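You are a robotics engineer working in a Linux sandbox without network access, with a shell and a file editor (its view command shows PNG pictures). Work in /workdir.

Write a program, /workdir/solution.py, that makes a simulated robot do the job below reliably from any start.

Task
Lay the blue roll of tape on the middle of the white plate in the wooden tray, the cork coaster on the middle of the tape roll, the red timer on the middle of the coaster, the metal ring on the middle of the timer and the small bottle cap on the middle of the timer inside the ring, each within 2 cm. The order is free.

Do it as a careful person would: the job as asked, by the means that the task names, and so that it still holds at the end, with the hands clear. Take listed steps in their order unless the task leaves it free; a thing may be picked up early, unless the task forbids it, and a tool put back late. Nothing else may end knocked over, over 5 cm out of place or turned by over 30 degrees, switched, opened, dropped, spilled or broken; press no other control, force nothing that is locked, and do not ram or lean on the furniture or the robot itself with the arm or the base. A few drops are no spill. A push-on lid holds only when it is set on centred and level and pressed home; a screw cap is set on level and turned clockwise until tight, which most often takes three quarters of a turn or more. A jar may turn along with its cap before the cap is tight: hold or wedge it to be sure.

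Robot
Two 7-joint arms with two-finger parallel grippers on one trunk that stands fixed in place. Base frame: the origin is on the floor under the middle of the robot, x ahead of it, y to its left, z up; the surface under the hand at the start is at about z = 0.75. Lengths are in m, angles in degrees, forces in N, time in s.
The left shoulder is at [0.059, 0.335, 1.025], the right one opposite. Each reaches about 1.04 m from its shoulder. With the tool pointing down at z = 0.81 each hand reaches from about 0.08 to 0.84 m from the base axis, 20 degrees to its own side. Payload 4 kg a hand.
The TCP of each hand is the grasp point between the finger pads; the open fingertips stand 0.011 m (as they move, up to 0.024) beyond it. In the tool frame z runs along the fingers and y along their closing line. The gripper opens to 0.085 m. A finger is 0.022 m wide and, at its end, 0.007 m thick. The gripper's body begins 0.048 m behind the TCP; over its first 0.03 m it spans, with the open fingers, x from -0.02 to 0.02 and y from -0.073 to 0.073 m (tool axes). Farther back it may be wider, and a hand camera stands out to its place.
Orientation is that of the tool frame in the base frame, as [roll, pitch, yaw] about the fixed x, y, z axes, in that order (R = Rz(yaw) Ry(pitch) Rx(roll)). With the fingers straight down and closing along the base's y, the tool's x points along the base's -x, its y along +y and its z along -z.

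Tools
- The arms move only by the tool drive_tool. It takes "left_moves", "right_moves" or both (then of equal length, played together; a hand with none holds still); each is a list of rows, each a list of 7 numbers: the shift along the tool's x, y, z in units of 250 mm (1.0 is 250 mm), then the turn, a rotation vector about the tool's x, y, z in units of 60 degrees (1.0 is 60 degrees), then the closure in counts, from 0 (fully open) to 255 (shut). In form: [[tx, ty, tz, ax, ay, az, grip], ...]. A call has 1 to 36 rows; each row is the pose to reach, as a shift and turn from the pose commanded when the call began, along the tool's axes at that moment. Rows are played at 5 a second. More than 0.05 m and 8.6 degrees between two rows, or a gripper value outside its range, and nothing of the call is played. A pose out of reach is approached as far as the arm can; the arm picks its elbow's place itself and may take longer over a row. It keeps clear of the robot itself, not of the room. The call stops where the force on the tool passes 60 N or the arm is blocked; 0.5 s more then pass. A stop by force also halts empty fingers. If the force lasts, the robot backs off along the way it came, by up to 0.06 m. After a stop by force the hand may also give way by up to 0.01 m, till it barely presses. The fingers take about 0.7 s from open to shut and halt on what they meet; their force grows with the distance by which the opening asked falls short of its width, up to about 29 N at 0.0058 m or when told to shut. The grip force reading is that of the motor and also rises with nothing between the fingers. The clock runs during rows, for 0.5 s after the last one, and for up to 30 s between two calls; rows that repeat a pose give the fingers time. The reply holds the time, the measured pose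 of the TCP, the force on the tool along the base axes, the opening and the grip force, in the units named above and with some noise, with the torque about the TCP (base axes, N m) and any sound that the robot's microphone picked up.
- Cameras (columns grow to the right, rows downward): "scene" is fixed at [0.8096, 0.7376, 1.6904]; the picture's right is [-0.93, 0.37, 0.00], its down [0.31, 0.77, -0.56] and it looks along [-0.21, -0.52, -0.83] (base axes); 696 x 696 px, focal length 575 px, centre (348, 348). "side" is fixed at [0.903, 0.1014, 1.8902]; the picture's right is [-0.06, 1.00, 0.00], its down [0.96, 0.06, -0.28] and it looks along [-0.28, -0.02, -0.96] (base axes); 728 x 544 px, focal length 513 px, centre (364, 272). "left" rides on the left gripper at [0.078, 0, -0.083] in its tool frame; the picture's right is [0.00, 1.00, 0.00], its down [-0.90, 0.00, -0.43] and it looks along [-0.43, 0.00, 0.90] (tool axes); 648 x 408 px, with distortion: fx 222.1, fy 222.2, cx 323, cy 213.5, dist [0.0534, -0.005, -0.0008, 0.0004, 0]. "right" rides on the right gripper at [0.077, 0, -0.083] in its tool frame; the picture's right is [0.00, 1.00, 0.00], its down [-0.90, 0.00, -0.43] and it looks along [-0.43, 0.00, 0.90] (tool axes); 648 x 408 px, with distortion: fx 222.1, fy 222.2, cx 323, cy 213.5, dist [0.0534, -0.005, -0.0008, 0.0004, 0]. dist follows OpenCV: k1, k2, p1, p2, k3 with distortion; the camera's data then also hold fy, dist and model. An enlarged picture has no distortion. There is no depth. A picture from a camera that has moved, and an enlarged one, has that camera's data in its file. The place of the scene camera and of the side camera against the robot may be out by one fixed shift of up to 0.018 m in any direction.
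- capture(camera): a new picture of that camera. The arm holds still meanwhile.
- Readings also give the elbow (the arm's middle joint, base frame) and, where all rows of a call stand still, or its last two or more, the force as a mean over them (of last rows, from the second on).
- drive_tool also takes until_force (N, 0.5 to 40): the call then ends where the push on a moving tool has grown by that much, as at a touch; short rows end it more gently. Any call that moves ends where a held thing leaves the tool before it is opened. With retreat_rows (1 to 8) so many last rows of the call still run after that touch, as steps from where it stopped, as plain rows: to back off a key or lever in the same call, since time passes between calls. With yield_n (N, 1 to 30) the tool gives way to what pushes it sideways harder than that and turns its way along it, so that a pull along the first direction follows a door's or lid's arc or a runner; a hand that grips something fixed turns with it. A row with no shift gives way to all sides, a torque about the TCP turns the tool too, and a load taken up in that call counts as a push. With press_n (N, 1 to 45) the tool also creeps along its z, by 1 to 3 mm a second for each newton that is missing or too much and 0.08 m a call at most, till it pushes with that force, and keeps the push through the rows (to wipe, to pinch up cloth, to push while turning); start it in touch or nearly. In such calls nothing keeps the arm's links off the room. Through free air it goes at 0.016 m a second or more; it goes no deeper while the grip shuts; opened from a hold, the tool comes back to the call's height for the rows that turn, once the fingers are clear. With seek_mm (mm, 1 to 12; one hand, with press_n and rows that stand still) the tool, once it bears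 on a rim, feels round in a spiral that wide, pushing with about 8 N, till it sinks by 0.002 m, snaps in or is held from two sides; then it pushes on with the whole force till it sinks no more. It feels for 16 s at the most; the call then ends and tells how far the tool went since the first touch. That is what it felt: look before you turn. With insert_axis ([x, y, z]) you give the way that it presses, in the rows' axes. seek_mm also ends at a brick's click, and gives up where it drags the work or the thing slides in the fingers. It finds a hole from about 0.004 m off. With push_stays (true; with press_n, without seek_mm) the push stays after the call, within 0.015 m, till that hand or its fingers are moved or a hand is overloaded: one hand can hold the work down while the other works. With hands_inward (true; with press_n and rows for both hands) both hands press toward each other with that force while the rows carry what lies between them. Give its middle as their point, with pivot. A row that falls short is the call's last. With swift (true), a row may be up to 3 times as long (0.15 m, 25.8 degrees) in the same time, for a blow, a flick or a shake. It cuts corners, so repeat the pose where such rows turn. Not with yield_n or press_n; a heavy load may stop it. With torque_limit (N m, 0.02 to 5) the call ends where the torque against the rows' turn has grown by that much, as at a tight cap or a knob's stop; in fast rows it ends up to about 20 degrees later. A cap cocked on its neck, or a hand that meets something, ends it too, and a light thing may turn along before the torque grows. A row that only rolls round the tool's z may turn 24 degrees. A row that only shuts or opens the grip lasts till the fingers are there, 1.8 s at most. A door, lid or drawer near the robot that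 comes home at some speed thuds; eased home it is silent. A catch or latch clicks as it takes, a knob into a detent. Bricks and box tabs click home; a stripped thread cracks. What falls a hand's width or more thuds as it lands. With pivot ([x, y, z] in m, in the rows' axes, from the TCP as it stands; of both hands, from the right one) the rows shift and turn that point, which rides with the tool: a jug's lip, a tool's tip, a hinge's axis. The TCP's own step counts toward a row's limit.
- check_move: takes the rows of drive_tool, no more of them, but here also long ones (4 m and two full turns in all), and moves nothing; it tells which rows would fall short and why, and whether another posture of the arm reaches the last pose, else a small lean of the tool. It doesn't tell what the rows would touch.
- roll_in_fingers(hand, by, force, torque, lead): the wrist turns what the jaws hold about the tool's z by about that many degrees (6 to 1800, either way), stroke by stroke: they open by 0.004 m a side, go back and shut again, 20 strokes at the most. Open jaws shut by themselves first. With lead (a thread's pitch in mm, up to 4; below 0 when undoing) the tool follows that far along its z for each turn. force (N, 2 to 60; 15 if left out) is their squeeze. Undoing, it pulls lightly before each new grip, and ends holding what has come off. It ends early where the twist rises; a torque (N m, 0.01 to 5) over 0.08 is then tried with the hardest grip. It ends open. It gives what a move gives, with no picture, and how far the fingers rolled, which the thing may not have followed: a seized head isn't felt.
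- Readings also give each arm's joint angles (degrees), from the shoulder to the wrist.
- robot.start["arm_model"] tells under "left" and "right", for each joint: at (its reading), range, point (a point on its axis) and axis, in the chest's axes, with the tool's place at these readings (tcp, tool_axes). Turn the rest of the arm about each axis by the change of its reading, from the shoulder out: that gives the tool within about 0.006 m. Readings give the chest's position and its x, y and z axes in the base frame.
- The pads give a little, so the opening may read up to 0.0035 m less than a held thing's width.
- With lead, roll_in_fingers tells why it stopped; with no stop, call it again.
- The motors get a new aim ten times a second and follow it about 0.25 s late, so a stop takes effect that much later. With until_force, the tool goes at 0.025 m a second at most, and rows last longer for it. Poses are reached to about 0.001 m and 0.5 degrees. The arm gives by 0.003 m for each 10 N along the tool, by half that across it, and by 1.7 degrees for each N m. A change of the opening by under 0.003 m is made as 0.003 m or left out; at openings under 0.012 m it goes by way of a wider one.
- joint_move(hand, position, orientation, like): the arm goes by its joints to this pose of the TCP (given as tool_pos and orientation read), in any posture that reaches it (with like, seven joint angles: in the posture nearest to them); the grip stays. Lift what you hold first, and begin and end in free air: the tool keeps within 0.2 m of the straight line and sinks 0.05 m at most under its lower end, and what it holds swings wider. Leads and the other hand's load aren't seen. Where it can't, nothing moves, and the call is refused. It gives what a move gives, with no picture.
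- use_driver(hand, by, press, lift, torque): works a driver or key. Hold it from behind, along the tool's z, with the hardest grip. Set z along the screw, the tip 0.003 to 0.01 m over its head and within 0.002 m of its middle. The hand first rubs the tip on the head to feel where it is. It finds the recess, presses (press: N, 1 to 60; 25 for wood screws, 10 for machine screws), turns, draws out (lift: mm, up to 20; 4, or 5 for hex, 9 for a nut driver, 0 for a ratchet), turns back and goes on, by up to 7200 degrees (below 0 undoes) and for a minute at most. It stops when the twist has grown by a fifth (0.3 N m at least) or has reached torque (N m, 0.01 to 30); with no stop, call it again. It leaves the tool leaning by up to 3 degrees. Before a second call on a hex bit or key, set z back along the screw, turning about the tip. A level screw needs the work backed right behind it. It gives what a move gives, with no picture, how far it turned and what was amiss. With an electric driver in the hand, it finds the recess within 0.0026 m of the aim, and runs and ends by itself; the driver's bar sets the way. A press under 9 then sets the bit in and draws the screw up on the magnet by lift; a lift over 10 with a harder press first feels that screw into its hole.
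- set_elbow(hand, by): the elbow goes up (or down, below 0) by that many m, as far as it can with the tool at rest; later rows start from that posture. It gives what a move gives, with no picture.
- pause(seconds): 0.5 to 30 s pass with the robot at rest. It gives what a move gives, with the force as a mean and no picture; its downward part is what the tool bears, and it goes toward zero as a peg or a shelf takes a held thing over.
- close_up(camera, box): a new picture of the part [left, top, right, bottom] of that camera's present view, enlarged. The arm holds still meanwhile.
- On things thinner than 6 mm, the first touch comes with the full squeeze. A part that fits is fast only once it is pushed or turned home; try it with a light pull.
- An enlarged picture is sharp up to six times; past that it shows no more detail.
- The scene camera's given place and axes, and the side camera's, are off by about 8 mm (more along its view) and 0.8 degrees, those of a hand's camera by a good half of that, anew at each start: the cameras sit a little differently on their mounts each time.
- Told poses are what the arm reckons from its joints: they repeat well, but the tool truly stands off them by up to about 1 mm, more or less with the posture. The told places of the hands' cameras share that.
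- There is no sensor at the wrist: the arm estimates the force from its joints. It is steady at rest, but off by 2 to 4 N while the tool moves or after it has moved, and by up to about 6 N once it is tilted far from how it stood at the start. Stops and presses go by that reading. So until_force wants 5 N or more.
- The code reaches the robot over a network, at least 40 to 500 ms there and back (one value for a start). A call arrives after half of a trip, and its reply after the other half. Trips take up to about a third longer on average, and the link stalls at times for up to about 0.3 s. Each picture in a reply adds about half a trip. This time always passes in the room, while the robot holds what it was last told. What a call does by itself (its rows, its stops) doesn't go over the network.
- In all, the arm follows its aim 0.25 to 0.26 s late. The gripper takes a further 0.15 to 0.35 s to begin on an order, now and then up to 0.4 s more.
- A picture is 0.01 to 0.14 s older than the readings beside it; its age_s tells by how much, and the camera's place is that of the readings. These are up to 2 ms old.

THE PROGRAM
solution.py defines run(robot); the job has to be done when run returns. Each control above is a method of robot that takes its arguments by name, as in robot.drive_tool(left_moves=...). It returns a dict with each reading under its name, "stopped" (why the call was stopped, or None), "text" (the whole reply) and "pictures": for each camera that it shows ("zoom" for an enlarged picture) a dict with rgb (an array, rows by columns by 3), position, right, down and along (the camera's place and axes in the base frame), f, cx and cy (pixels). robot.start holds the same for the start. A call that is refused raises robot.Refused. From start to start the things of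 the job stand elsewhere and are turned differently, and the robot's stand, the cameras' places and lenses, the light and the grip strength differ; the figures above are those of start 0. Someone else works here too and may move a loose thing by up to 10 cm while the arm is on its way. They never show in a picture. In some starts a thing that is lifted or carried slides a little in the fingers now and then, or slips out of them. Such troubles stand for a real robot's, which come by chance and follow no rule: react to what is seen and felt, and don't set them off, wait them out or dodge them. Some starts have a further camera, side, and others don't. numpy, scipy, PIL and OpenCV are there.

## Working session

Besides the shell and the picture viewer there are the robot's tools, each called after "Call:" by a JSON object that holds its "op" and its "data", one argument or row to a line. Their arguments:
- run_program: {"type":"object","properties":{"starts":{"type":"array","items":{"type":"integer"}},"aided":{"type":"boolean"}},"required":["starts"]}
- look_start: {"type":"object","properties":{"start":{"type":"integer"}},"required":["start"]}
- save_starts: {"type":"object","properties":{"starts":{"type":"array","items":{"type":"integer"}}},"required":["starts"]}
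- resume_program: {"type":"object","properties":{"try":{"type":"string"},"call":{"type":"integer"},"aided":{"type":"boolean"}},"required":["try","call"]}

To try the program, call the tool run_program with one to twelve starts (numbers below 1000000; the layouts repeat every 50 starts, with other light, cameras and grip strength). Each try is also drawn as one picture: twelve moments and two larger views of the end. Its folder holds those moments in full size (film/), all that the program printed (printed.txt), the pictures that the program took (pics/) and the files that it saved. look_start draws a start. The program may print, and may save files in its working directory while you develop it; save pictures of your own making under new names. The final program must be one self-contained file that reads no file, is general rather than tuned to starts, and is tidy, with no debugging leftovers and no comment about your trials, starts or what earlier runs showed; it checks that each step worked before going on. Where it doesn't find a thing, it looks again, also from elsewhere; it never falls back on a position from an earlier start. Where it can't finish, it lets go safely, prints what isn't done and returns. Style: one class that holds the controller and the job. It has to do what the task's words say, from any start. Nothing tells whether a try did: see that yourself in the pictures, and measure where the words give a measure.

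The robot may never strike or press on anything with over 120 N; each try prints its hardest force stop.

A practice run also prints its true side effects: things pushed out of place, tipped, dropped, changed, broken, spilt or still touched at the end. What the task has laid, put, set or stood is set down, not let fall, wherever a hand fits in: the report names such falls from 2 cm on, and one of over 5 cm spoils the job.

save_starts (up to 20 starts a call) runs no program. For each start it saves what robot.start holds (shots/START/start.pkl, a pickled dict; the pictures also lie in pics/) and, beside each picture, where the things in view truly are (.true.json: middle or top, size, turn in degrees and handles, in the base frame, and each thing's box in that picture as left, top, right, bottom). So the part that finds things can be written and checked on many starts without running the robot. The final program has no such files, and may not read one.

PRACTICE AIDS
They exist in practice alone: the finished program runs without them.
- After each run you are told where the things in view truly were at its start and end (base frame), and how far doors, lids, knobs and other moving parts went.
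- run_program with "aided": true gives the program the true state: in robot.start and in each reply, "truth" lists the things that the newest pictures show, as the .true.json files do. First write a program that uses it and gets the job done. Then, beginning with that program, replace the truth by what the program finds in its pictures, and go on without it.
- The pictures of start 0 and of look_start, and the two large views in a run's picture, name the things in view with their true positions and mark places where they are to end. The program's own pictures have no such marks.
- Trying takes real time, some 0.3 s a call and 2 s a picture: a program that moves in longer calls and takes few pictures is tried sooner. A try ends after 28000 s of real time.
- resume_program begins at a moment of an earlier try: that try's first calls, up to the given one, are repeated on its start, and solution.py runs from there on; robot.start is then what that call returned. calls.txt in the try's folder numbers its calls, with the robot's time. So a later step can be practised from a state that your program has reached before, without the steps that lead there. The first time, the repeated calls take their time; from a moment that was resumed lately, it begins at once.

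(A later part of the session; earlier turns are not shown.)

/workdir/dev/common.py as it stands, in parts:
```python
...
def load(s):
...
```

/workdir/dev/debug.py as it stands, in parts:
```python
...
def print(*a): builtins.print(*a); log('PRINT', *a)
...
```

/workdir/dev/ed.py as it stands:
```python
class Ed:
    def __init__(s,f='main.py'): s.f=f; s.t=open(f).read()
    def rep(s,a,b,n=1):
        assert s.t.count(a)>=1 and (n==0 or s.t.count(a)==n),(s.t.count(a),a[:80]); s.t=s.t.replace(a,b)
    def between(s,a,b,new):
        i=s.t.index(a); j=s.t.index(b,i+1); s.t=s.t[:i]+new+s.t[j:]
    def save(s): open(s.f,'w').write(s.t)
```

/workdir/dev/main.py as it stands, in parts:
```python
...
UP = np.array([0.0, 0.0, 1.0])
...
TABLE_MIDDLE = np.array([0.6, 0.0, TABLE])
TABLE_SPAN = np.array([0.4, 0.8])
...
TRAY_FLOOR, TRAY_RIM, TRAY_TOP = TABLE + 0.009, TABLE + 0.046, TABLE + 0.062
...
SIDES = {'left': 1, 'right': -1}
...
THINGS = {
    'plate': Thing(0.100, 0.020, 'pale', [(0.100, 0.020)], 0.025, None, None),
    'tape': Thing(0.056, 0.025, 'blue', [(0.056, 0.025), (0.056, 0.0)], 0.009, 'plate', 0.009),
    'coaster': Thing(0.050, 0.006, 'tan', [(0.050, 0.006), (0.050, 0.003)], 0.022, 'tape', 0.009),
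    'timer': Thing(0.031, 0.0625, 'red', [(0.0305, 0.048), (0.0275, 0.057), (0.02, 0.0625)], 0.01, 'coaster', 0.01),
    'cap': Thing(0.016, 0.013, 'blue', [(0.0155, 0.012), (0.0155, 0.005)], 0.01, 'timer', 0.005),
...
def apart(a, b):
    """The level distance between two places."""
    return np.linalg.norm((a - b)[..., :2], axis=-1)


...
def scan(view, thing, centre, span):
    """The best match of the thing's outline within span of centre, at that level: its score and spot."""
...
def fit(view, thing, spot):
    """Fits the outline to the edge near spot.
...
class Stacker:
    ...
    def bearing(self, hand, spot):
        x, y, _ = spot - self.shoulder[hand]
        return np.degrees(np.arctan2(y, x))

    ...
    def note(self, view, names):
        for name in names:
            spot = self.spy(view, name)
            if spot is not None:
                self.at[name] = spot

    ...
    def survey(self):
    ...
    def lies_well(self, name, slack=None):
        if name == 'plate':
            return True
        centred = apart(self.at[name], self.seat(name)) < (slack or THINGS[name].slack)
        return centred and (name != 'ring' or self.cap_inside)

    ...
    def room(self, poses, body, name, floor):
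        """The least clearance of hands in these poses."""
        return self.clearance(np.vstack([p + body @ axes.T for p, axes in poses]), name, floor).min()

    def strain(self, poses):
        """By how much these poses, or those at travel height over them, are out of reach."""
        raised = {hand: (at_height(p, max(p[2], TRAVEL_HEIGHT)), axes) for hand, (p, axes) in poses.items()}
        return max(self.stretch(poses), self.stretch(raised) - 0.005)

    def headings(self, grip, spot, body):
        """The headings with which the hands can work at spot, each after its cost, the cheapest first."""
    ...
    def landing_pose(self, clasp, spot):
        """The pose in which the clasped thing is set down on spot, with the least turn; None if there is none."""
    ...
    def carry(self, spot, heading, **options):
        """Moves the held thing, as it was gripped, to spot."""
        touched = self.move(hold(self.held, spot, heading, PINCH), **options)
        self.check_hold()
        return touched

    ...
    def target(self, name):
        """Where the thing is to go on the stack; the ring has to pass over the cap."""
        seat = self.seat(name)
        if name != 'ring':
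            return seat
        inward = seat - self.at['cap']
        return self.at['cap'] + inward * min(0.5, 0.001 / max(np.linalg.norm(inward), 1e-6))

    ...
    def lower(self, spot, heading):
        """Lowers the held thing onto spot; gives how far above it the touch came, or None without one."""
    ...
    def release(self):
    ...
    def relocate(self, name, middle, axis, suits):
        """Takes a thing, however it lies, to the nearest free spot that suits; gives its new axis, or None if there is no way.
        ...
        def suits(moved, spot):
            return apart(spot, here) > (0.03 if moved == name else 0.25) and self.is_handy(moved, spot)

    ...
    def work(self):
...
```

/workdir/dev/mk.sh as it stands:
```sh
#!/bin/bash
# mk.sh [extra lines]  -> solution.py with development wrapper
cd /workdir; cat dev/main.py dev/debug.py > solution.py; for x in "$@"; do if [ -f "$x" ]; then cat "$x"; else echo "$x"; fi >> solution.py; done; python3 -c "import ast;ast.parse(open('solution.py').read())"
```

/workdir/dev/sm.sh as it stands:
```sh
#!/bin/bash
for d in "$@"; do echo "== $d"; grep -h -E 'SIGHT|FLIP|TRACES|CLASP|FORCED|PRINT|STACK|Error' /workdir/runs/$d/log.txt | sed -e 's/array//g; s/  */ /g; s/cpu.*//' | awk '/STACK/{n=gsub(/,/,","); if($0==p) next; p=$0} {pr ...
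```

```bash
cd /workdir/runs; for d in 01* 02*; do [ -f $d/log.txt ] && grep -h 'HELD' $d/log.txt | tr -d '[]' | awk -v d=$d '{x=$3;y=$4;z=$5; if (x*x+y*y+z*z>9) print d,$2,x,y,z,$7}' | awk '{k=$2; if(k!=p || ($5-q)^2>4) print; p=k; q=$5}'; done | head -100
```

```text
010_start1 tape -3.9 2.1 0.3 0
010_start13 timer 3. 0.5 -0.4 0
010_start32 tape -3.3 2.2 0.3 1
012_start12 tape 4.1 3.3 -10.6 16
013_start15 coaster -3.3 -0.5 0.8 0
014_start16 timer 0.6 -0.1 -5. 0
014_start32 tape -3.4 2.5 1.3 1
015_start22 timer -12.3 -0.3 -0.2 23
015_start23 tape 0.1 -1.8 5.3 4
015_start26 tape -0.1 0.7 7.6 4
017_start31 coaster -222.7 -256.8 -84.5 0
017_start31 coaster -293.1 -256.2 -60. 0
017_start31 coaster 0.5 -4.2 -19.5 0
017_start31 coaster -84.2 -7.2 -26.9 15
017_start31 coaster 216.4 255.8 13.3 15
017_start31 coaster -21.6 -1.9 -52.5 15
017_start31 coaster -90.7 -1.8 -29. 15
017_start31 coaster -2.2 -1.3 -13.3 15
017_start31 coaster -26.5 0.2 -53.3 15
017_start31 coaster -96.7 0.5 -29.6 15
017_start31 coaster -1. -0.7 -14.4 15
017_start31 coaster -27.7 -4.1 -54. 15
017_start31 coaster -97.4 -4. -29.7 15
017_start31 coaster 2.9 0.5 -14.2 15
017_start31 coaster -28.1 -7.2 -54. 15
017_start31 coaster -97.8 -6.9 -29.7 15
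017_start31 coaster 3. 1.7 -14.1 15
017_start31 coaster 3.3 0. 2.2 17
022_start67 timer 0.3 0.7 -25. 0
022_start67 timer 0. -0.4 -28.5 0
```

```bash
cd /workdir/runs; for d in 01* 02*; do [ -f $d/log.txt ] && echo $d $(grep -h 'early' $d/log.txt | awk '{printf "%.0f ", $2*1000}') "|" $(grep -c 'left the tool\|not in the fingers' $d/printed.txt); done
```

```text
010_start1 1 0 -0 0 0 -0 | 0
010_start13 1 0 1 0 -0 | 3
010_start14 1 1 1 0 -0 | 0
010_start24 | 1
010_start32 0 1 1 -0 -0 | 0
010_start37 | 1
010_start6 0 0 0 0 -0 | 0
010_start8 7 1 1 0 0 | 0
011_start10 | 0
011_start2 | 0
011_start3 | 0
011_start4 | 0
011_start5 | 0
011_start7 | 0
012_start11 -0 0 1 | 3
012_start12 13 0 | 3
012_start4 | 1
012_start5 0 0 0 0 | 8
013_start11 1 0 1 -0 -0 | 4
013_start12 5 0 3 -0 -0 | 4
013_start15 -0 0 -0 0 | 4
013_start4 0 1 0 -1 -0 | 4
014_start16 2 0 5 -0 -0 | 2
014_start18 1 1 0 -1 -0 | 0
014_start19 1 -0 0 -0 -0 | 0
014_start20 0 0 1 -1 -1 | 0
014_start21 1 0 0 -0 -1 | 0
014_start24 0 1 1 -0 1 | 0
014_start32 -1 0 1 -0 -1 | 0
014_start37 0 0 1 -0 0 | 1
015_start22 -1 1 10 0 -0 | 8
015_start23 -4 1 0 0 0 | 5
015_start25 0 1 1 | 4
015_start26 0 -4 -1 1 | 2
016_start15 0 -0 1 -0 -1 | 4
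016_start27 0 0 1 | 4
016_start28 0 1 0 -1 -0 | 4
016_start29 3 1 1 0 | 5
017_start27 1 0 1 -0 -0 | 5
017_start29 0 0 0 0 0 | 6
017_start30 -0 0 -0 -0 -0 | 4
017_start31 1 9 10 8 6 | 1
018_start30 | 0
018_start31 | 0
019_start28 | 0
019_start31 | 0
020_start31 0 1 0 -0 -1 | 0
020_start33 0 1 0 0 -0 | 3
020_start34 0 0 1 -0 -0 | 0
020_start35 0 1 -0 -0 -0 | 0
020_start36 0 0 0 1 -1 | 0
020_start38 1 1 1 0 -1 | 0
020_start39 0 1 -0 -0 -1 | 0
020_start81 0 1 0 -0 -0 | 0
021_start28 | 0
021_start33 | 0
022_start67 2 1 1 -0 -1 | 4
022_start71 1 2 1 0 -0 | 3
022_start72 1 1 1 -0 -0 | 3
022_start83 2 1 1 0 -0 | 5
```

```bash
cd /workdir/runs; for d in 022_start67 022_start83; do echo == $d; grep -B8 'left the tool; the commanded pose is now the measured one$' $d/log.txt | grep -v '^     ' | cut -c1-200; done
```

```text
== 022_start67
  #244 477 look_at/travel l [0.6364, 0.3029, 0.9493] J[-10, 32, -19, 85, 14, 50, -10] F[0.1, 1.4, 0.1] w0.0847  
  #246 480 relocate/travel l [0.7809, 0.1627, 0.9494] J[45, 51, 33, 72, 28, 36, -78] F[-0.2, 0.5, 0.1] w0.054  
  #247 482 relocate/travel l [0.7804, 0.1631, 0.8837] J[46, 57, 36, 75, 28, 30, -83] F[0.4, 2.7, 1.7] w0.054  
  #249 486 right_cap/relocate l [0.7813, 0.1631, 0.8187] J[48, 64, 38, 76, 27, 24, -89] F[-0.3, 1.2, -0.3] w0.054  
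  #250 489 right_cap/relocate l [0.7814, 0.1634, 0.783] J[48, 69, 40, 75, 26, 22, -91] F[-1.1, 1.9, 0.8] w0.054  
  #251 491 relocate/set_jaws l [0.7814, 0.1634, 0.7831] J[48, 69, 40, 75, 26, 23, -92] F[-0.1, 1.3, 1.8] w0.03  
  #252 494 relocate/shift l [0.7813, 0.1633, 0.9054] J[46, 55, 35, 74, 28, 32, -83] F[-1.5, 1.9, 0.3] w0.0201 stopped in row 14 (left hand): the held thing left the tool; the commanded pose is now the
PRINT Setback: stopped in row 14 (left hand): the held thing left the tool; the commanded pose is now the measured one
== 022_start83
  #253 543 look_at/travel l [0.5772, 0.2761, 0.9493] J[16, 24, 14, 97, -9, 45, 8] F[-0.5, -0.7, -0.2] w0.0851  
  #255 549 relocate/travel l [0.6895, 0.2068, 0.9491] J[15, 52, -3, 43, 12, 86, 86] F[-0.3, -0.6, -0.8] w0.0531  
  #256 551 relocate/travel l [0.6892, 0.2077, 0.8784] J[15, 55, -3, 51, 13, 76, 84] F[-1.3, -0.7, -0.3] w0.0531  
  #258 555 right_cap/relocate l [0.6889, 0.2072, 0.8138] J[15, 58, -3, 55, 14, 68, 82] F[-1.1, -1.0, 0.2] w0.0531  
  #259 559 right_cap/relocate l [0.689, 0.2067, 0.7788] J[15, 61, -3, 57, 14, 64, 82] F[-0.1, -0.9, 0.2] w0.0531  
  #260 561 relocate/set_jaws l [0.6891, 0.2067, 0.779] J[15, 61, -3, 57, 14, 64, 82] F[0.0, -0.8, -0.4] w0.0313  
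  #261 564 relocate/shift l [0.6898, 0.2066, 0.8587] J[14, 56, -4, 52, 14, 74, 84] F[-0.7, 0.5, -0.9] w0.0191 stopped in row 9 (left hand): the held thing left the tool; the commanded pose is now the 
PRINT Setback: stopped in row 9 (left hand): the held thing left the tool; the commanded pose is now the measured one
--
  #297 633 relocate/travel l [0.6755, 0.1864, 0.9501] J[-35, 50, -50, 91, -18, 29, 80] F[-1.5, 0.2, -0.6] w0.0545  
  #298 634 relocate/travel l [0.6751, 0.1866, 0.8741] J[-35, 58, -50, 94, -16, 20, 85] F[-0.2, -1.5, 0.2] w0.0545  
  #300 638 right_cap/relocate l [0.6754, 0.1865, 0.8086] J[-35, 66, -50, 94, -13, 15, 88] F[-1.0, -0.2, 1.2] w0.0545  
  #301 642 right_cap/relocate l [0.6757, 0.1864, 0.7745] J[-35, 71, -50, 94, -12, 12, 90] F[-0.3, 0.0, 1.3] w0.0545  
  #302 644 relocate/set_jaws l [0.6757, 0.1864, 0.7745] J[-35, 71, -50, 93, -11, 13, 90] F[-0.7, -0.2, -0.2] w0.0308  
  #303 647 relocate/shift l [0.6751, 0.1863, 0.8588] J[-36, 60, -51, 94, -14, 19, 84] F[-0.7, 0.3, -0.7] w0.0308  
  #304 650 right_cap/relocate l [0.6598, 0.2129, 0.8646] J[-12, 45, -16, 86, -27, 40, 30] F[1.2, -0.1, -0.4] w0.0191 stopped in row 13 (left hand): the held thing left the tool; the commanded pose is 
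PRINT Setback: stopped in row 13 (left hand): the held thing left the tool; the commanded pose is now the measured one
```

```bash
cd /workdir/dev; cat vs.py; cat > q7.py <<'E'
import pickle, numpy as np, cv2
from main import *
ims=[]
for k in (36,37,38):
    v=pickle.load(open(f'/workdir/runs/022_start67/v{k:03d}.pkl','rb'))
    ims.append(v['rgb'])
    t=v['T']['timer']
    for dz in (0,0.01,0.02,0.028):
        near=t+dz*UP
        sc,sp=scan(v,THINGS['timer'],near,0.012); sp,sh,gr,_=fit(v,THINGS['timer'],sp)
        print(k,dz,'sc %.2f sh %.2f gr %.1f'%(sc,sh,gr*1e3),((sp-near)*1e3).round(1))
cv2.imwrite('m.png',np.hstack(ims)[...,::-1])
E
python3 q7.py
```

```text
import pickle,glob,sys,importlib
import main; from main import *
np.set_printoptions(precision=1,suppress=True,linewidth=170)
def loadv(f):
    v=pickle.load(open(f,'rb')); v['file']=f
    v['hidden']=[] if v['pose'] is None else [v['pose'][0]+part@v['pose'][1].T for part in gripper_parts(v['width'])]
    return v
def views(pat):
    for f in sorted(glob.glob(f'/workdir/runs/{pat}/v*.pkl')): yield loadv(f)
def crop(v,n,p,txt='',pts=(),tint=False,S=200,outline=True):
    th=THINGS[n]; c=np.array(project(v,p+UP*th.height*.7)); rad=th.radius*1.7*v['f']/np.linalg.norm(p+UP*th.height*.7-v['position'])
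    s=S/2/rad; A=np.array([[s,0,S/2-s*c[0]],[0,s,S/2-s*c[1]]])
    src=(255*(v['rgb'][:,:,::-1]/255.)**.7).astype('u1')
    if tint:
        t=tinted(v,th.tint,p[2]+th.outline[0][1])['image']; t0=t[int(max(c[1]-rad,0)):int(c[1]+rad),int(max(c[0]-rad,0)):int(c[0]+rad)]
        src=cv2.cvtColor(np.nan_to_num(np.clip((t-np.nanmin(t0))/(np.nanmax(t0)-np.nanmin(t0)),0,1)*215+40).astype('u1'),cv2.COLOR_GRAY2BGR)
    im=cv2.warpAffine(src,A,(S,S),flags=cv2.INTER_CUBIC)
    def dots(P,col):
        if len(P):
            for u,w in zip(*project(v,P)): cv2.circle(im,(int(round(s*u+A[0,2])),int(round(s*w+A[1,2]))),0,col,1)
    if outline and not tint:
        for r,h in th.outline: dots(p+rays(40)*r+UP*h,(0,255,0))
    dots(pts,(0,255,255) if not tint else (0,0,255))
    for i,l in enumerate(txt.split('\n')): cv2.putText(im,l,(2,12+13*i),0,.4,(255,255,0),1)
    return im
def sheet(ims,cols,out='/workdir/dev/m.png'):
    ims=ims+[ims[0]*0]*(-len(ims)%cols); cv2.imwrite(out,np.vstack([np.hstack(ims[i:i+cols]) for i in range(0,len(ims),cols)]))
def tag(v): return v['file'].split('/')[-2].replace('_start','_')+' '+v['file'][-8:-4]
36 0 sc 0.92 sh 0.91 gr 0.5 [ 0.8 -1.3  0. ]
36 0.01 sc 0.84 sh 0.91 gr -3.3 [ 4.3 -1.1  0. ]
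36 0.02 sc 0.66 sh 0.40 gr -1.2 [ 1.1 -2.2  0. ]
36 0.028 sc 0.48 sh 0.40 gr -0.3 [-0.3 -1.   0. ]
37 0 sc 0.95 sh 1.00 gr -0.3 [ 0.5 -1.4  0. ]
37 0.01 sc 0.83 sh 0.92 gr -3.1 [ 2.9 -0.3  0. ]
37 0.02 sc 0.53 sh 0.55 gr -2.6 [ 1.1 -0.1  0. ]
37 0.028 sc 0.55 sh 0.44 gr -2.1 [ 1.3 -2.2  0. ]
38 0 sc 0.96 sh 1.00 gr -0.4 [ 0.2 -0.2  0. ]
38 0.01 sc 0.85 sh 0.95 gr -3.1 [2.5 0.9 0. ]
38 0.02 sc 0.52 sh 0.46 gr -1.6 [-0.   0.5  0. ]
38 0.028 sc 0.54 sh 0.36 gr -1.9 [ 0.6 -0.9  0. ]
```

View /workdir/dev/m.png

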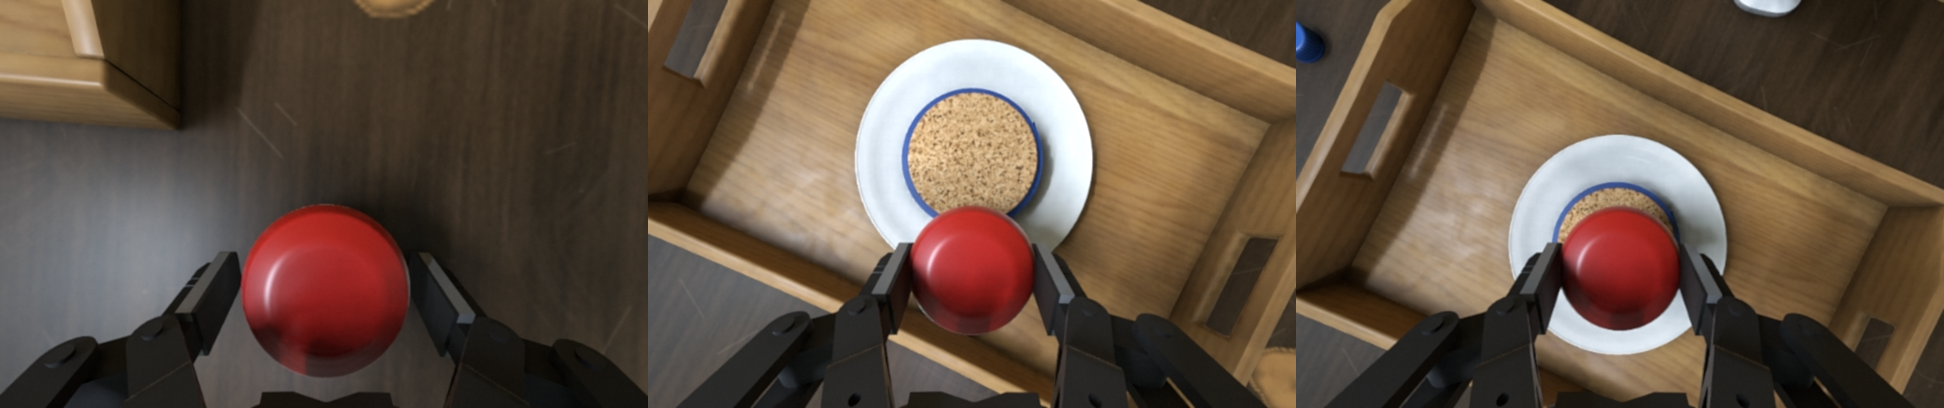

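```bash
cd /workdir/dev; cat > e.py <<'E'
from ed import Ed
e=Ed()
e.rep('''def half_height(thing, axis):''','''def sag(name):
    """How far the thing may slide down in the fingers and still be set down as it hangs."""
    return max(0.016, THINGS[name].height / 2)


def half_height(thing, axis):''')
e.rep("return max([TRAY_TOP, *tops]) + 0.022","return max([TRAY_TOP, *tops]) + sag(self.held.name) + 0.006")
e.rep('''        name, hands = self.held.name, self.held.hands
        for _ in range(3):
            goal = self.target(name) if spot is None else spot
            if not self.carry(goal + 0.02 * UP, heading, step=0.01, until_force=7):
                drift = self.drift(heading)
                self.carry(goal - drift + 0.02 * UP, heading, step=0.005)
                early = self.lower(goal - drift, heading)
                if early is not None and early < (0.008 if name == 'ring' and spot is None else 0.016):
''','''        name, hands = self.held.name, self.held.hands
        over = (sag(name) + 0.004) * UP
        for _ in range(3):
            goal = self.target(name) if spot is None else spot
            if not self.carry(goal + over, heading, step=0.01, until_force=7):
                drift = self.drift(heading)
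                self.carry(goal - drift + over, heading, step=0.005)
                early = self.lower(goal - drift, heading)
                if early is not None and early < (0.008 if name == 'ring' and spot is None else sag(name)):
''')
e.rep("self.turnovers < 2","self.turnovers < 3")
e.save()
E
python3 e.py; ./mk.sh "Dev.DROP={'tape':['in'],'timer':['in'],'cap':['in'],'ring':['in']}"
```

```text
(no output)
```

Call:
{"op": "run_program", "data": {
  "starts": [52,53,55,57],
  "aided": true
}}

```text
start 52: the program ran to its end; ended at 1254 s after 636 calls; force stops 0; side effects: water bottle/cap was dropped, not set down; napkin ring was dropped, not set down; picture: runs/023_start52/film.png
truly, at the start (base frame, m): masking tape middle [0.537, 0.586, 0.762], turned 47.0 degrees; side plate top [0.73, 0.085, 0.765], turned -90.0 degrees; coaster middle [0.462, -0.176, 0.753], turned 111.0 degrees; kitchen timer middle [0.621, -0.504, 0.767], turned 113.0 degrees; coaster top [0.462, -0.176, 0.756], turned 111.0 degrees; napkin ring middle [0.474, 0.273, 0.764], turned -164.0 degrees; dial middle [0.621, -0.504, 0.798], turned to 0.0 degrees (shut 0.0, open 355.0); lid middle [0.77, 0.435, 0.756], turned -90.0 degrees; side plate middle [0.73, 0.085, 0.769], turned -90.0 degrees; wooden tray middle [0.73, 0.085, 0.781], turned -90.0 degrees
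truly, at the end (base frame, m): masking tape middle [0.728, 0.079, 0.778], turned 45.0 degrees; side plate top [0.73, 0.085, 0.765], turned -90.0 degrees; coaster middle [0.728, 0.079, 0.793], turned 103.0 degrees; kitchen timer middle [0.729, 0.079, 0.813], turned 173.0 degrees; coaster top [0.728, 0.079, 0.796], turned 103.0 degrees; napkin ring middle [0.729, 0.081, 0.872], turned -107.0 degrees; dial middle [0.729, 0.079, 0.844], turned to 0.0 degrees (shut 0.0, open 355.0); lid middle [0.729, 0.08, 0.865], turned 155.0 degrees
truly, parts that move: dial turns from 0 (shut) to 355 (open) degrees: 0 at the start, 0 to 0.2 on the way, 0 at the end; box end flap turns from 0 (shut) to 90 (open) degrees: 0 at the start, 0 to 0 on the way, 0 at the end
Setback: the tape is not in the fingers
Setback: the timer is not in the fingers
Setback: something is in the way to the cap
Setback: the cap is not in the fingers
Setback: the ring is not in the fingers
The stack is complete.

start 53: the program ran to its end; ended at 944 s after 476 calls; force stops 0; side effects: none; picture: runs/023_start53/film.png
truly, at the start (base frame, m): masking tape middle [0.454, 0.255, 0.762], turned -97.0 degrees; side plate top [0.73, -0.097, 0.765], turned -90.0 degrees; coaster middle [0.437, -0.329, 0.753], turned -8.0 degrees; kitchen timer middle [0.619, -0.474, 0.767], turned -168.0 degrees; coaster top [0.437, -0.329, 0.756], turned -8.0 degrees; napkin ring middle [0.427, -0.037, 0.764], turned -2.0 degrees; dial middle [0.619, -0.474, 0.798], turned to 0.0 degrees (shut 0.0, open 355.0); lid middle [0.77, 0.253, 0.756], turned -90.0 degrees
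truly, at the end (base frame, m): masking tape middle [0.731, -0.086, 0.778], turned -80.0 degrees; side plate top [0.73, -0.097, 0.765], turned -90.0 degrees; coaster middle [0.754, 0.011, 0.778], turned 11.0 degrees; kitchen timer middle [0.481, -0.178, 0.767], turned -126.0 degrees; coaster top [0.754, 0.012, 0.781], turned 11.0 degrees; napkin ring middle [0.427, -0.037, 0.764], turned -2.0 degrees; dial middle [0.481, -0.178, 0.798], turned to 0.2 degrees (shut 0.0, open 355.0); lid middle [0.77, 0.253, 0.756], turned -90.0 degrees
truly, parts that move: dial turns from 0 (shut) to 355 (open) degrees: 0 at the start, 0 to 0.2 on the way, 0.2 at the end; box end flap turns from 0 (shut) to 90 (open) degrees: 0 at the start, 0 to 0 on the way, 0 at the end
Setback: the tape is not in the fingers
Setback: the timer is not in the fingers
Setback: the coaster was not found
Setback: the coaster was not found
Setback: the coaster was not found
Setback: the coaster was not found
Setback: the coaster was not found
Setback: the coaster was not found
Setback: the coaster was not found
Not done: coaster, timer, cap, ring

start 55: the program ran to its end; ended at 1228 s after 594 calls; force stops 0; side effects: none; picture: runs/023_start55/film.png
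truly, at the start (base frame, m): masking tape middle [0.362, 0.332, 0.762], turned 99.0 degrees; side plate top [0.68, -0.047, 0.765], turned -90.0 degrees; coaster middle [0.399, 0.023, 0.753], turned -136.0 degrees; kitchen timer middle [0.386, -0.266, 0.767], turned -94.0 degrees; coaster top [0.399, 0.023, 0.756], turned -136.0 degrees; napkin ring middle [0.534, 0.365, 0.764], turned -46.0 degrees; dial middle [0.386, -0.266, 0.798], turned to 0.0 degrees (shut 0.0, open 355.0); lid middle [0.72, 0.303, 0.756], turned -90.0 degrees; side plate middle [0.68, -0.047, 0.769], turned -90.0 degrees; wooden tray middle [0.68, -0.047, 0.781], turned -90.0 degrees
truly, at the end (base frame, m): masking tape middle [0.68, -0.047, 0.778], turned 138.0 degrees; side plate top [0.68, -0.047, 0.765], turned -90.0 degrees; coaster middle [0.68, -0.047, 0.793], turned -141.0 degrees; kitchen timer middle [0.679, -0.048, 0.813], turned -27.0 degrees; coaster top [0.68, -0.047, 0.796], turned -141.0 degrees; napkin ring middle [0.68, -0.049, 0.872], turned -47.0 degrees; dial middle [0.679, -0.048, 0.844], turned to 0.0 degrees (shut 0.0, open 355.0); lid middle [0.679, -0.049, 0.865], turned -55.0 degrees
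truly, parts that move: dial turns from 0 (shut) to 355 (open) degrees: 0 at the start, 0 to 0 on the way, 0 at the end; box end flap turns from 0 (shut) to 90 (open) degrees: 0 at the start, 0 to 0 on the way, 0 at the end
Setback: the tape is not in the fingers
Setback: the timer is not in the fingers
Setback: the cap is not in the fingers
Setback: the ring is not in the fingers
The stack is complete.

start 57: the program ran to its end; ended at 1318 s after 717 calls; force stops 0; side effects: napkin ring was dropped, not set down; water bottle/cap was dropped, not set down; picture: runs/023_start57/film.png
truly, at the start (base frame, m): masking tape middle [0.508, 0.341, 0.762], turned 109.0 degrees; side plate top [0.726, -0.05, 0.765], turned -90.0 degrees; coaster middle [0.464, -0.151, 0.753], turned -38.0 degrees; kitchen timer middle [0.533, -0.546, 0.767], turned -40.0 degrees; coaster top [0.464, -0.151, 0.756], turned -38.0 degrees; napkin ring middle [0.451, 0.174, 0.764], turned -145.0 degrees; dial middle [0.533, -0.546, 0.798], turned to 0.0 degrees (shut 0.0, open 355.0); lid middle [0.766, 0.3, 0.756], turned -90.0 degrees; side plate middle [0.726, -0.05, 0.769], turned -90.0 degrees; wooden tray middle [0.726, -0.05, 0.781], turned -90.0 degrees
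truly, at the end (base frame, m): masking tape middle [0.728, -0.04, 0.778], turned 81.0 degrees; coaster middle [0.728, -0.039, 0.793], turned -12.0 degrees; kitchen timer middle [0.727, -0.041, 0.813], turned -1.0 degrees; napkin ring middle [0.725, -0.04, 0.872], turned -74.0 degrees; dial middle [0.727, -0.041, 0.844], turned to 0.1 degrees (shut 0.0, open 355.0); lid middle [0.726, -0.04, 0.865], turned 47.0 degrees
truly, parts that move: dial turns from 0 (shut) to 355 (open) degrees: 0 at the start, 0 to 1.8 on the way, 0.1 at the end; box end flap turns from 0 (shut) to 90 (open) degrees: 0 at the start, 0 to 0 on the way, 0 at the end
Setback: the tape is not in the fingers
Setback: the timer is not in the fingers
Setback: stopped in row 8 (right hand): the held thing left the tool; the commanded pose is now the measured one
Setback: the timer is not in the fingers
Setback: the cap is not in the fingers
Setback: stopped in row 14 (left hand): the held thing left the tool; the commanded pose is now the measured one
Setback: the ring is not in the fingers
The stack is complete.
```

```bash
cd /workdir/runs; grep -h 'left the tool' 01*/log.txt 02*/log.txt | grep '#' | awk '{print $3,$5,$6,$7, $(NF-17),$(NF-16),$(NF-15)}' | head -50; echo; cd ../dev; ./sm.sh 023_start53 | cut -c1-150 | head -40
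```

```text
bring/carry [0.59, 0.3489, 0.8548] row 6 (left
bring/carry [0.5528, 0.0375, 0.887] row 10 (left
bring/carry [0.5415, 0.0905, 0.8648] row 12 (left
bring/carry [0.6587, 0.2974, 0.8643] row 21 (left
run/carry [0.4529, 0.0609, 0.8803] (left hand): the
run/carry [0.4584, -0.4089, 0.8639] row 8 (right
run/carry [0.7017, 0.3148, 0.8634] row 9 (left
bring/carry [0.5273, 0.2212, 0.8637] row 8 (left
bring/carry [0.5896, -0.3361, 0.864] row 9 (right
bring/carry [0.531, -0.2014, 0.8628] (right hand): the
bring/carry [0.5031, -0.4364, 0.8612] row 7 (right
bring/carry [0.7455, 0.229, 0.8693] row 6 (left
bring/carry [0.6893, 0.1872, 0.8726] (left hand): the
bring/carry [0.6202, -0.2455, 0.8648] row 17 (right
pick/set_jaws [0.6649, 0.2703, 0.8116] row 2 (left
bring/carry [0.5887, 0.4845, 0.8632] row 7 (left
set_aside/relocate [0.6597, 0.453, 0.8598] row 8 (left
<module>/run [0.5345, 0.2388, 0.7672] row 4 (left
<module>/run [0.5371, 0.2393, 0.7676] row 4 (right
<module>/run [0.4074, -0.2638, 0.7673] row 4 (right
<module>/run [0.4064, -0.2635, 0.7658] row 4 (right
<module>/run [0.4097, -0.2624, 0.7626] row 3 (right
<module>/run [0.4007, -0.2639, 0.7667] row 4 (right
<module>/run [0.4001, -0.2627, 0.7646] row 4 (right
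bring/carry [0.481, -0.4802, 0.8578] row 6 (right
bring/carry [0.7646, 0.2573, 0.8614] row 8 (left
bring/carry [0.77, 0.1206, 0.8822] (left hand): the
relocate/shift [0.7813, 0.1633, 0.9054] (left hand): the
relocate/shift [0.6898, 0.2066, 0.8587] row 9 (left
right_cap/relocate [0.6598, 0.2129, 0.8646] row 13 (left
relocate/shift [0.696, -0.132, 0.8922] row 8 (right
bring/carry [0.545, -0.1036, 0.8791] (right hand): the
relocate/shift [0.7286, 0.0309, 0.9207] (left hand): the

== 023_start53
STACK ['plate'] [] 
FORCED tape in [ 0.683 -0.0387 0.834 ]
PRINT Setback: the tape is not in the fingers
TRACES tape [45, 37, 304, 645, 373, 789]
SIGHT tape [0.72 0.02 0.78] 0.1 -> 0.54 [0.678 0.001 0.785] [-0.09 0.21 0.97] true [0.677 0.002 0.786] 16 err [ 1. -1. -1.]
CLASP tape ['left'] 0.018 0.039999999999999994 head -60 lean 20 roll 2 [ 0.6348 -0.0172 0.8015] land (5, ([-0.0014, -0.047 , 0.0301]))
STACK ['plate', 'tape'] [0.7] 
STACK ['plate', 'tape', 'coaster'] [2.0, 9.3] 
STACK ['plate', 'tape', 'coaster'] [5.5, 0.5] 
FORCED timer in [ 0.7122 -0.1576 0.8493]
PRINT Setback: the timer is not in the fingers
STACK ['plate', 'tape'] [11.4] 
TRACES timer [34, 170, 321, 343, 459, 519]
SIGHT timer [ 0.73 -0.18 0.78] 0.07 -> 0.47 [ 0.708 -0.172 0.803] [-0.18 -0.91 0.37] true [ 0.712 -0.157 0.799] 69 err [-2. -2. -1.]
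CLASP timer ['right'] 0.062 0.08399999999999999 head 77 lean 40 roll -4 [ 0.7067 -0.1781 0.811 ] land (-25, ([0.0042, 0. , 0.0421]))
STACK ['plate', 'tape'] [10.9] 
PRINT Setback: the coaster was not found
STACK ['plate', 'tape'] [10.8] 
PRINT Setback: the coaster was not found
STACK ['plate', 'tape'] [10.6] 
PRINT Setback: the coaster was not found
STACK ['plate', 'tape'] [10.8] 
PRINT Setback: the coaster was not found
PRINT Setback: the coaster was not found
STACK ['plate', 'tape'] [10.7] 
PRINT Setback: the coaster was not found
STACK ['plate', 'tape'] [11.0] 
PRINT Setback: the coaster was not found
PRINT Not done: coaster, timer, cap, ring
FLIP final {'tape': 0, 'coaster': 19, 'timer': 0, 'cap': 0, 'ring': 0, 'plate': None}
```

View /workdir/runs/023_start53/film.png

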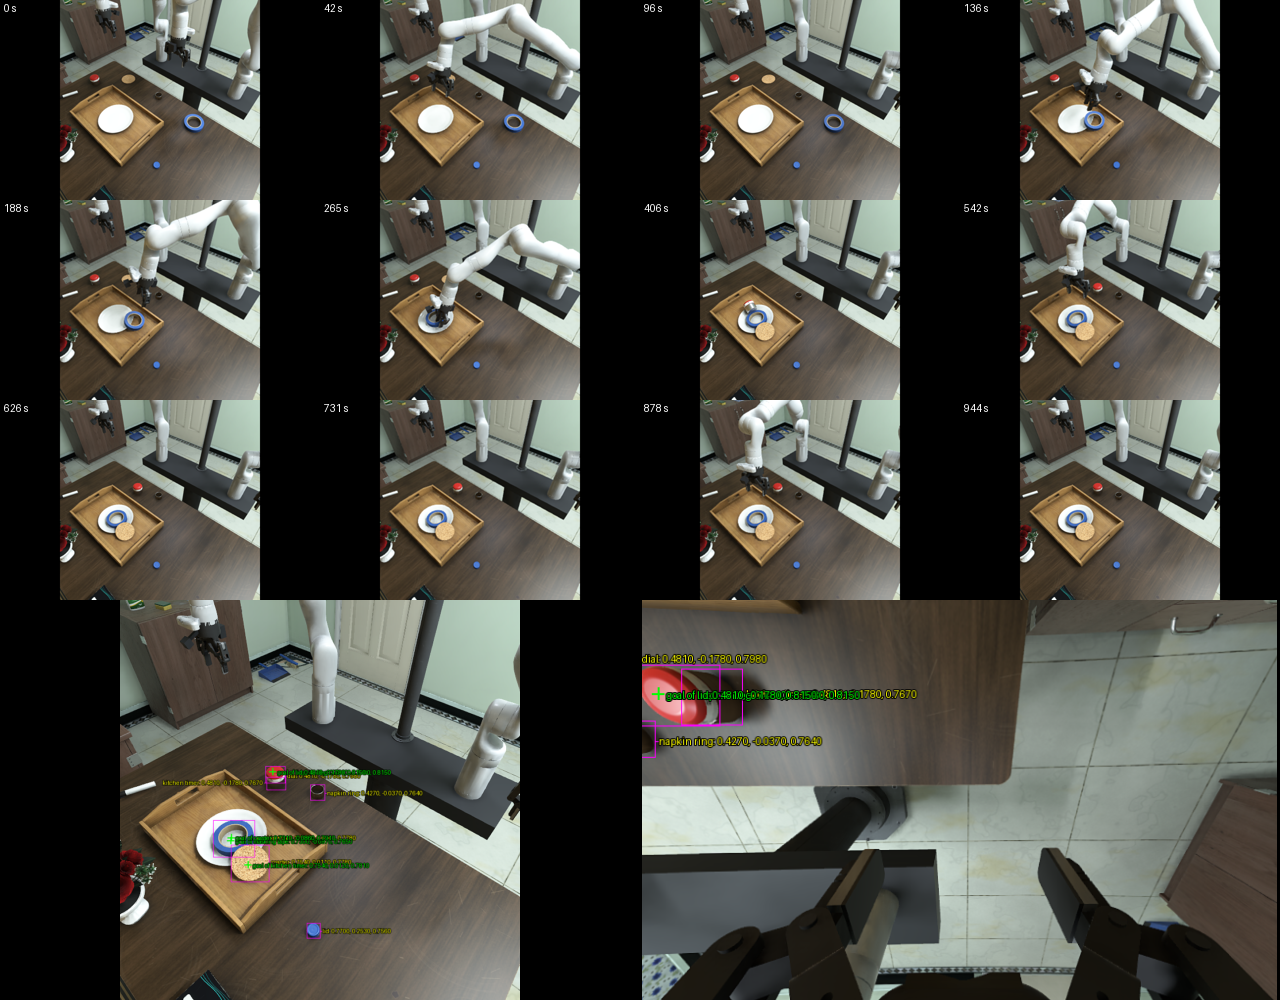

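```bash
cd /workdir/dev; awk 'length>120{print NR": "length": "$0}' main.py; python3 -m pyflakes main.py 2>&1 | head; python3 - <<'E'
import ast,re
src=open('main.py').read(); t=ast.parse(src)
names=[n.name for n in ast.walk(t) if isinstance(n,(ast.FunctionDef,ast.ClassDef))]+[x.id for n in t.body if isinstance(n,ast.Assign) for tg in n.targets for x in ast.walk(tg) if isinstance(x,ast.Name)]
print([n for n in names if len(re.findall(r'\b'+n+r'\b',src))<2])
print([n.name for n in ast.walk(t) if isinstance(n,ast.FunctionDef) and not ast.get_docstring(n)])
E
```

```text
258: 121:     """The pixel columns and rows of points in the base frame; those beside or behind the camera fall off the picture."""
406: 123:     """The best match in tinted views of a thing that lies any way within span of near: its score, its middle and its axis.
418: 125:                      cv2.GaussianBlur(field, (0, 0), blur) * float(np.hypot(1, blur))) for view, field in zip(views, fields)]
436: 124:     for count, step, band, turns in ((15, 0.008, 0.008, np.arange(-90, 90, 3)), (6, 0.0015, 0.003, np.linspace(-3, 3, 13))):
539: 124:             moves[hand + '_moves'] = [[*map(float, shift / 0.25), *map(float, turn / 60), closure] for shift, turn in steps]
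709: 121:         """The view tinted for a thing at the height z. The ring is told by its shine, but on the plate by lacking it."""
743: 124:         return sorted(spots, key=lambda spot: apart(spot, self.lost[name]) + 0.3 * (apart(self.origins, spot).min() < 0.06))
776: 124:             matches = [(name, *scan(view, THINGS[name], TABLE_MIDDLE, TABLE_SPAN)) for name in names if name not in self.at]
818: 123:             view['position'] = view['position'] + self.at['plate'] - scan(view, THINGS['plate'], self.at['plate'], 0.05)[1]
901: 124:             if (strain := self.strain(poses)) < 0 and (room := self.room(poses.values(), body, grip.name, spot[2])) > 0.005:
907: 125:         return [old for old, place in self.tried if old.name == name and isinstance(old, kind) and apart(place, spot) < 0.01]
953: 122:                         awkward = (turn / 90) ** 2 + max(strain + 0.03, 0) / 0.02 + max(-SIDES[hand] * middle[1], 0) / 0.1
961: 121:         for heading in sorted(self.bearing(hand, spot) + np.arange(-90, 91, 15), key=lambda heading: abs(heading - now)):
1187: 127:         """Takes a thing, however it lies, to the nearest free spot that suits; gives its new axis, or None if there is no way.
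1194: 125:             if apart(spot, middle) > 2 * radius + 0.05 and (landing := self.landing_pose(clasp, spot)) and suits(name, spot):
1235: 125:             if score < 0.33 or axis is UP or self.relocate('cap', middle, axis * np.sign(axis @ top), self.is_handy) is None:
1253: 122:         """The hand, its offset from the coaster and its axes for drawing it from start to goal; None if there is none."""
1271: 121:         """Draws the coaster along the table under the fingertips; it lags behind them, so this takes several strokes."""
python3.13: No module named pyflakes
['__init__']
['rays', 'unit', 'at_height', 'heading_of', 'lean_cost', 'level_grid', 'run', 'poses_at', 'along', 'residuals', '__init__', 'pose', 'can_follow', 'shift', 'set_jaws', 'rest_spot', 'bearing', 'note', 'survey', 'shift_stack', 'lies_well', 'clearance', 'tried_at', 'take', 'release', 'work', 'suits']
```

```bash
cd /workdir/dev; cat > e.py <<'E'
from ed import Ed
e=Ed()
e.rep('"""The pixel columns and rows of points in the base frame; those beside or behind the camera fall off the picture."""',
      '"""The pixel columns and rows of points; those beside or behind the camera fall off the picture."""')
e.rep('"""The best match in tinted views of a thing that lies any way within span of near: its score, its middle and its axis.',
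      '"""The best match in tinted views of a thing that lies any way within span of near: its score, middle and axis.')
e.rep('''                     cv2.GaussianBlur(field, (0, 0), blur) * float(np.hypot(1, blur))) for view, field in zip(views, fields)]''',
      '''                     cv2.GaussianBlur(field, (0, 0), blur) * float(np.hypot(1, blur)))
                    for view, field in zip(views, fields)]''')
e.rep('''    for count, step, band, turns in ((15, 0.008, 0.008, np.arange(-90, 90, 3)), (6, 0.0015, 0.003, np.linspace(-3, 3, 13))):
''','''    coarse, fine = (15, 0.008, 0.008, np.arange(-90, 90, 3)), (6, 0.0015, 0.003, np.linspace(-3, 3, 13))
    for count, step, band, turns in (coarse, fine):
''')
e.rep('''            moves[hand + '_moves'] = [[*map(float, shift / 0.25), *map(float, turn / 60), closure] for shift, turn in steps]
''','''            moves[hand + '_moves'] = [np.r_[shift / 0.25, turn / 60].tolist() + [closure] for shift, turn in steps]
''')
e.rep('"""The view tinted for a thing at the height z. The ring is told by its shine, but on the plate by lacking it."""',
      '"""The view tinted for a thing at the height z. The ring is told by its shine, on the plate by lacking it."""')
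e.rep('''        return sorted(spots, key=lambda spot: apart(spot, self.lost[name]) + 0.3 * (apart(self.origins, spot).min() < 0.06))
''','''
        def unlikeliness(spot):
            vacated = apart(self.origins, spot).min() < 0.06
            return apart(spot, self.lost[name]) + 0.3 * vacated

        return sorted(spots, key=unlikeliness)
''')
e.rep('''            matches = [(name, *scan(view, THINGS[name], TABLE_MIDDLE, TABLE_SPAN)) for name in names if name not in self.at]
''','''            matches = [(name, *scan(view, THINGS[name], TABLE_MIDDLE, TABLE_SPAN))
                       for name in names if name not in self.at]
''')
e.rep('''            view['position'] = view['position'] + self.at['plate'] - scan(view, THINGS['plate'], self.at['plate'], 0.05)[1]
''','''            _, seen = scan(view, THINGS['plate'], self.at['plate'], 0.05)
            view['position'] = view['position'] + self.at['plate'] - seen
''')
e.rep('''            if (strain := self.strain(poses)) < 0 and (room := self.room(poses.values(), body, grip.name, spot[2])) > 0.005:
''','''            strain = self.strain(poses)
            if strain < 0 and (room := self.room(poses.values(), body, grip.name, spot[2])) > 0.005:
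''')
e.rep('''        return [old for old, place in self.tried if old.name == name and isinstance(old, kind) and apart(place, spot) < 0.01]
''','''        """The grips of this kind that have been tried on the thing at spot."""
        return [old for old, place in self.tried
                if old.name == name and isinstance(old, kind) and apart(place, spot) < 0.01]
''')
e.rep('''                        awkward = (turn / 90) ** 2 + max(strain + 0.03, 0) / 0.02 + max(-SIDES[hand] * middle[1], 0) / 0.1
''','''                        across = max(-SIDES[hand] * middle[1], 0)
                        awkward = (turn / 90) ** 2 + max(strain + 0.03, 0) / 0.02 + across / 0.1
''')
e.rep('''        for heading in sorted(self.bearing(hand, spot) + np.arange(-90, 91, 15), key=lambda heading: abs(heading - now)):
''','''        headings = self.bearing(hand, spot) + np.arange(-90, 91, 15)
        for heading in headings[np.argsort(np.abs(headings - now))]:
''')
e.rep('''        """Takes a thing, however it lies, to the nearest free spot that suits; gives its new axis, or None if there is no way.

        If it is out of reach for a square grip, it is gripped a little askew.
''','''        """Takes a thing, however it lies, to the nearest free spot that suits.

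        If it is out of reach for a square grip, it is gripped a little askew. Gives its new axis, or
        None if there is no way.
''')
e.rep('''            if apart(spot, middle) > 2 * radius + 0.05 and (landing := self.landing_pose(clasp, spot)) and suits(name, spot):
''','''            landing = apart(spot, middle) > 2 * radius + 0.05 and self.landing_pose(clasp, spot)
            if landing and suits(name, spot):
''')
e.rep('''            if score < 0.33 or axis is UP or self.relocate('cap', middle, axis * np.sign(axis @ top), self.is_handy) is None:
''','''            on_edge = score > 0.33 and axis is not UP
            if not on_edge or self.relocate('cap', middle, axis * np.sign(axis @ top), self.is_handy) is None:
''')
e.rep('"""The hand, its offset from the coaster and its axes for drawing it from start to goal; None if there is none."""',
      '"""The hand, its offset and its axes for drawing the coaster from start to goal; None if there is none."""')
e.rep('"""Draws the coaster along the table under the fingertips; it lags behind them, so this takes several strokes."""',
      '"""Draws the coaster along the table under the fingertips, in several strokes since it lags behind them."""')
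e.rep('''    def survey(self):
''','''    def survey(self):
        """Calibrates the hands' cameras, and finds the plate, the tray and the things."""
''')
e.rep('''    def lies_well(self, name, slack=None):
''','''    def lies_well(self, name, slack=None):
        """Whether a thing on the stack was last seen on the middle of its support, the ring with the cap inside."""
''')
e.rep('''    def note(self, view, names):
''','''    def note(self, view, names):
        """Keeps the places of those of the things that the view shows."""
''')
e.rep('''    def release(self):
''','''    def release(self):
        """Lets go of the held thing and takes the hands up."""
''')
e.rep('''    def work(self):
''','''    def work(self):
        """Does the whole job and tells how it ended."""
''')
e.save()
E
python3 e.py; awk 'length>120{print NR": "length": "$0}' main.py; ./mk.sh; cp main.py main_v7.py
```

```text
(no output)
```

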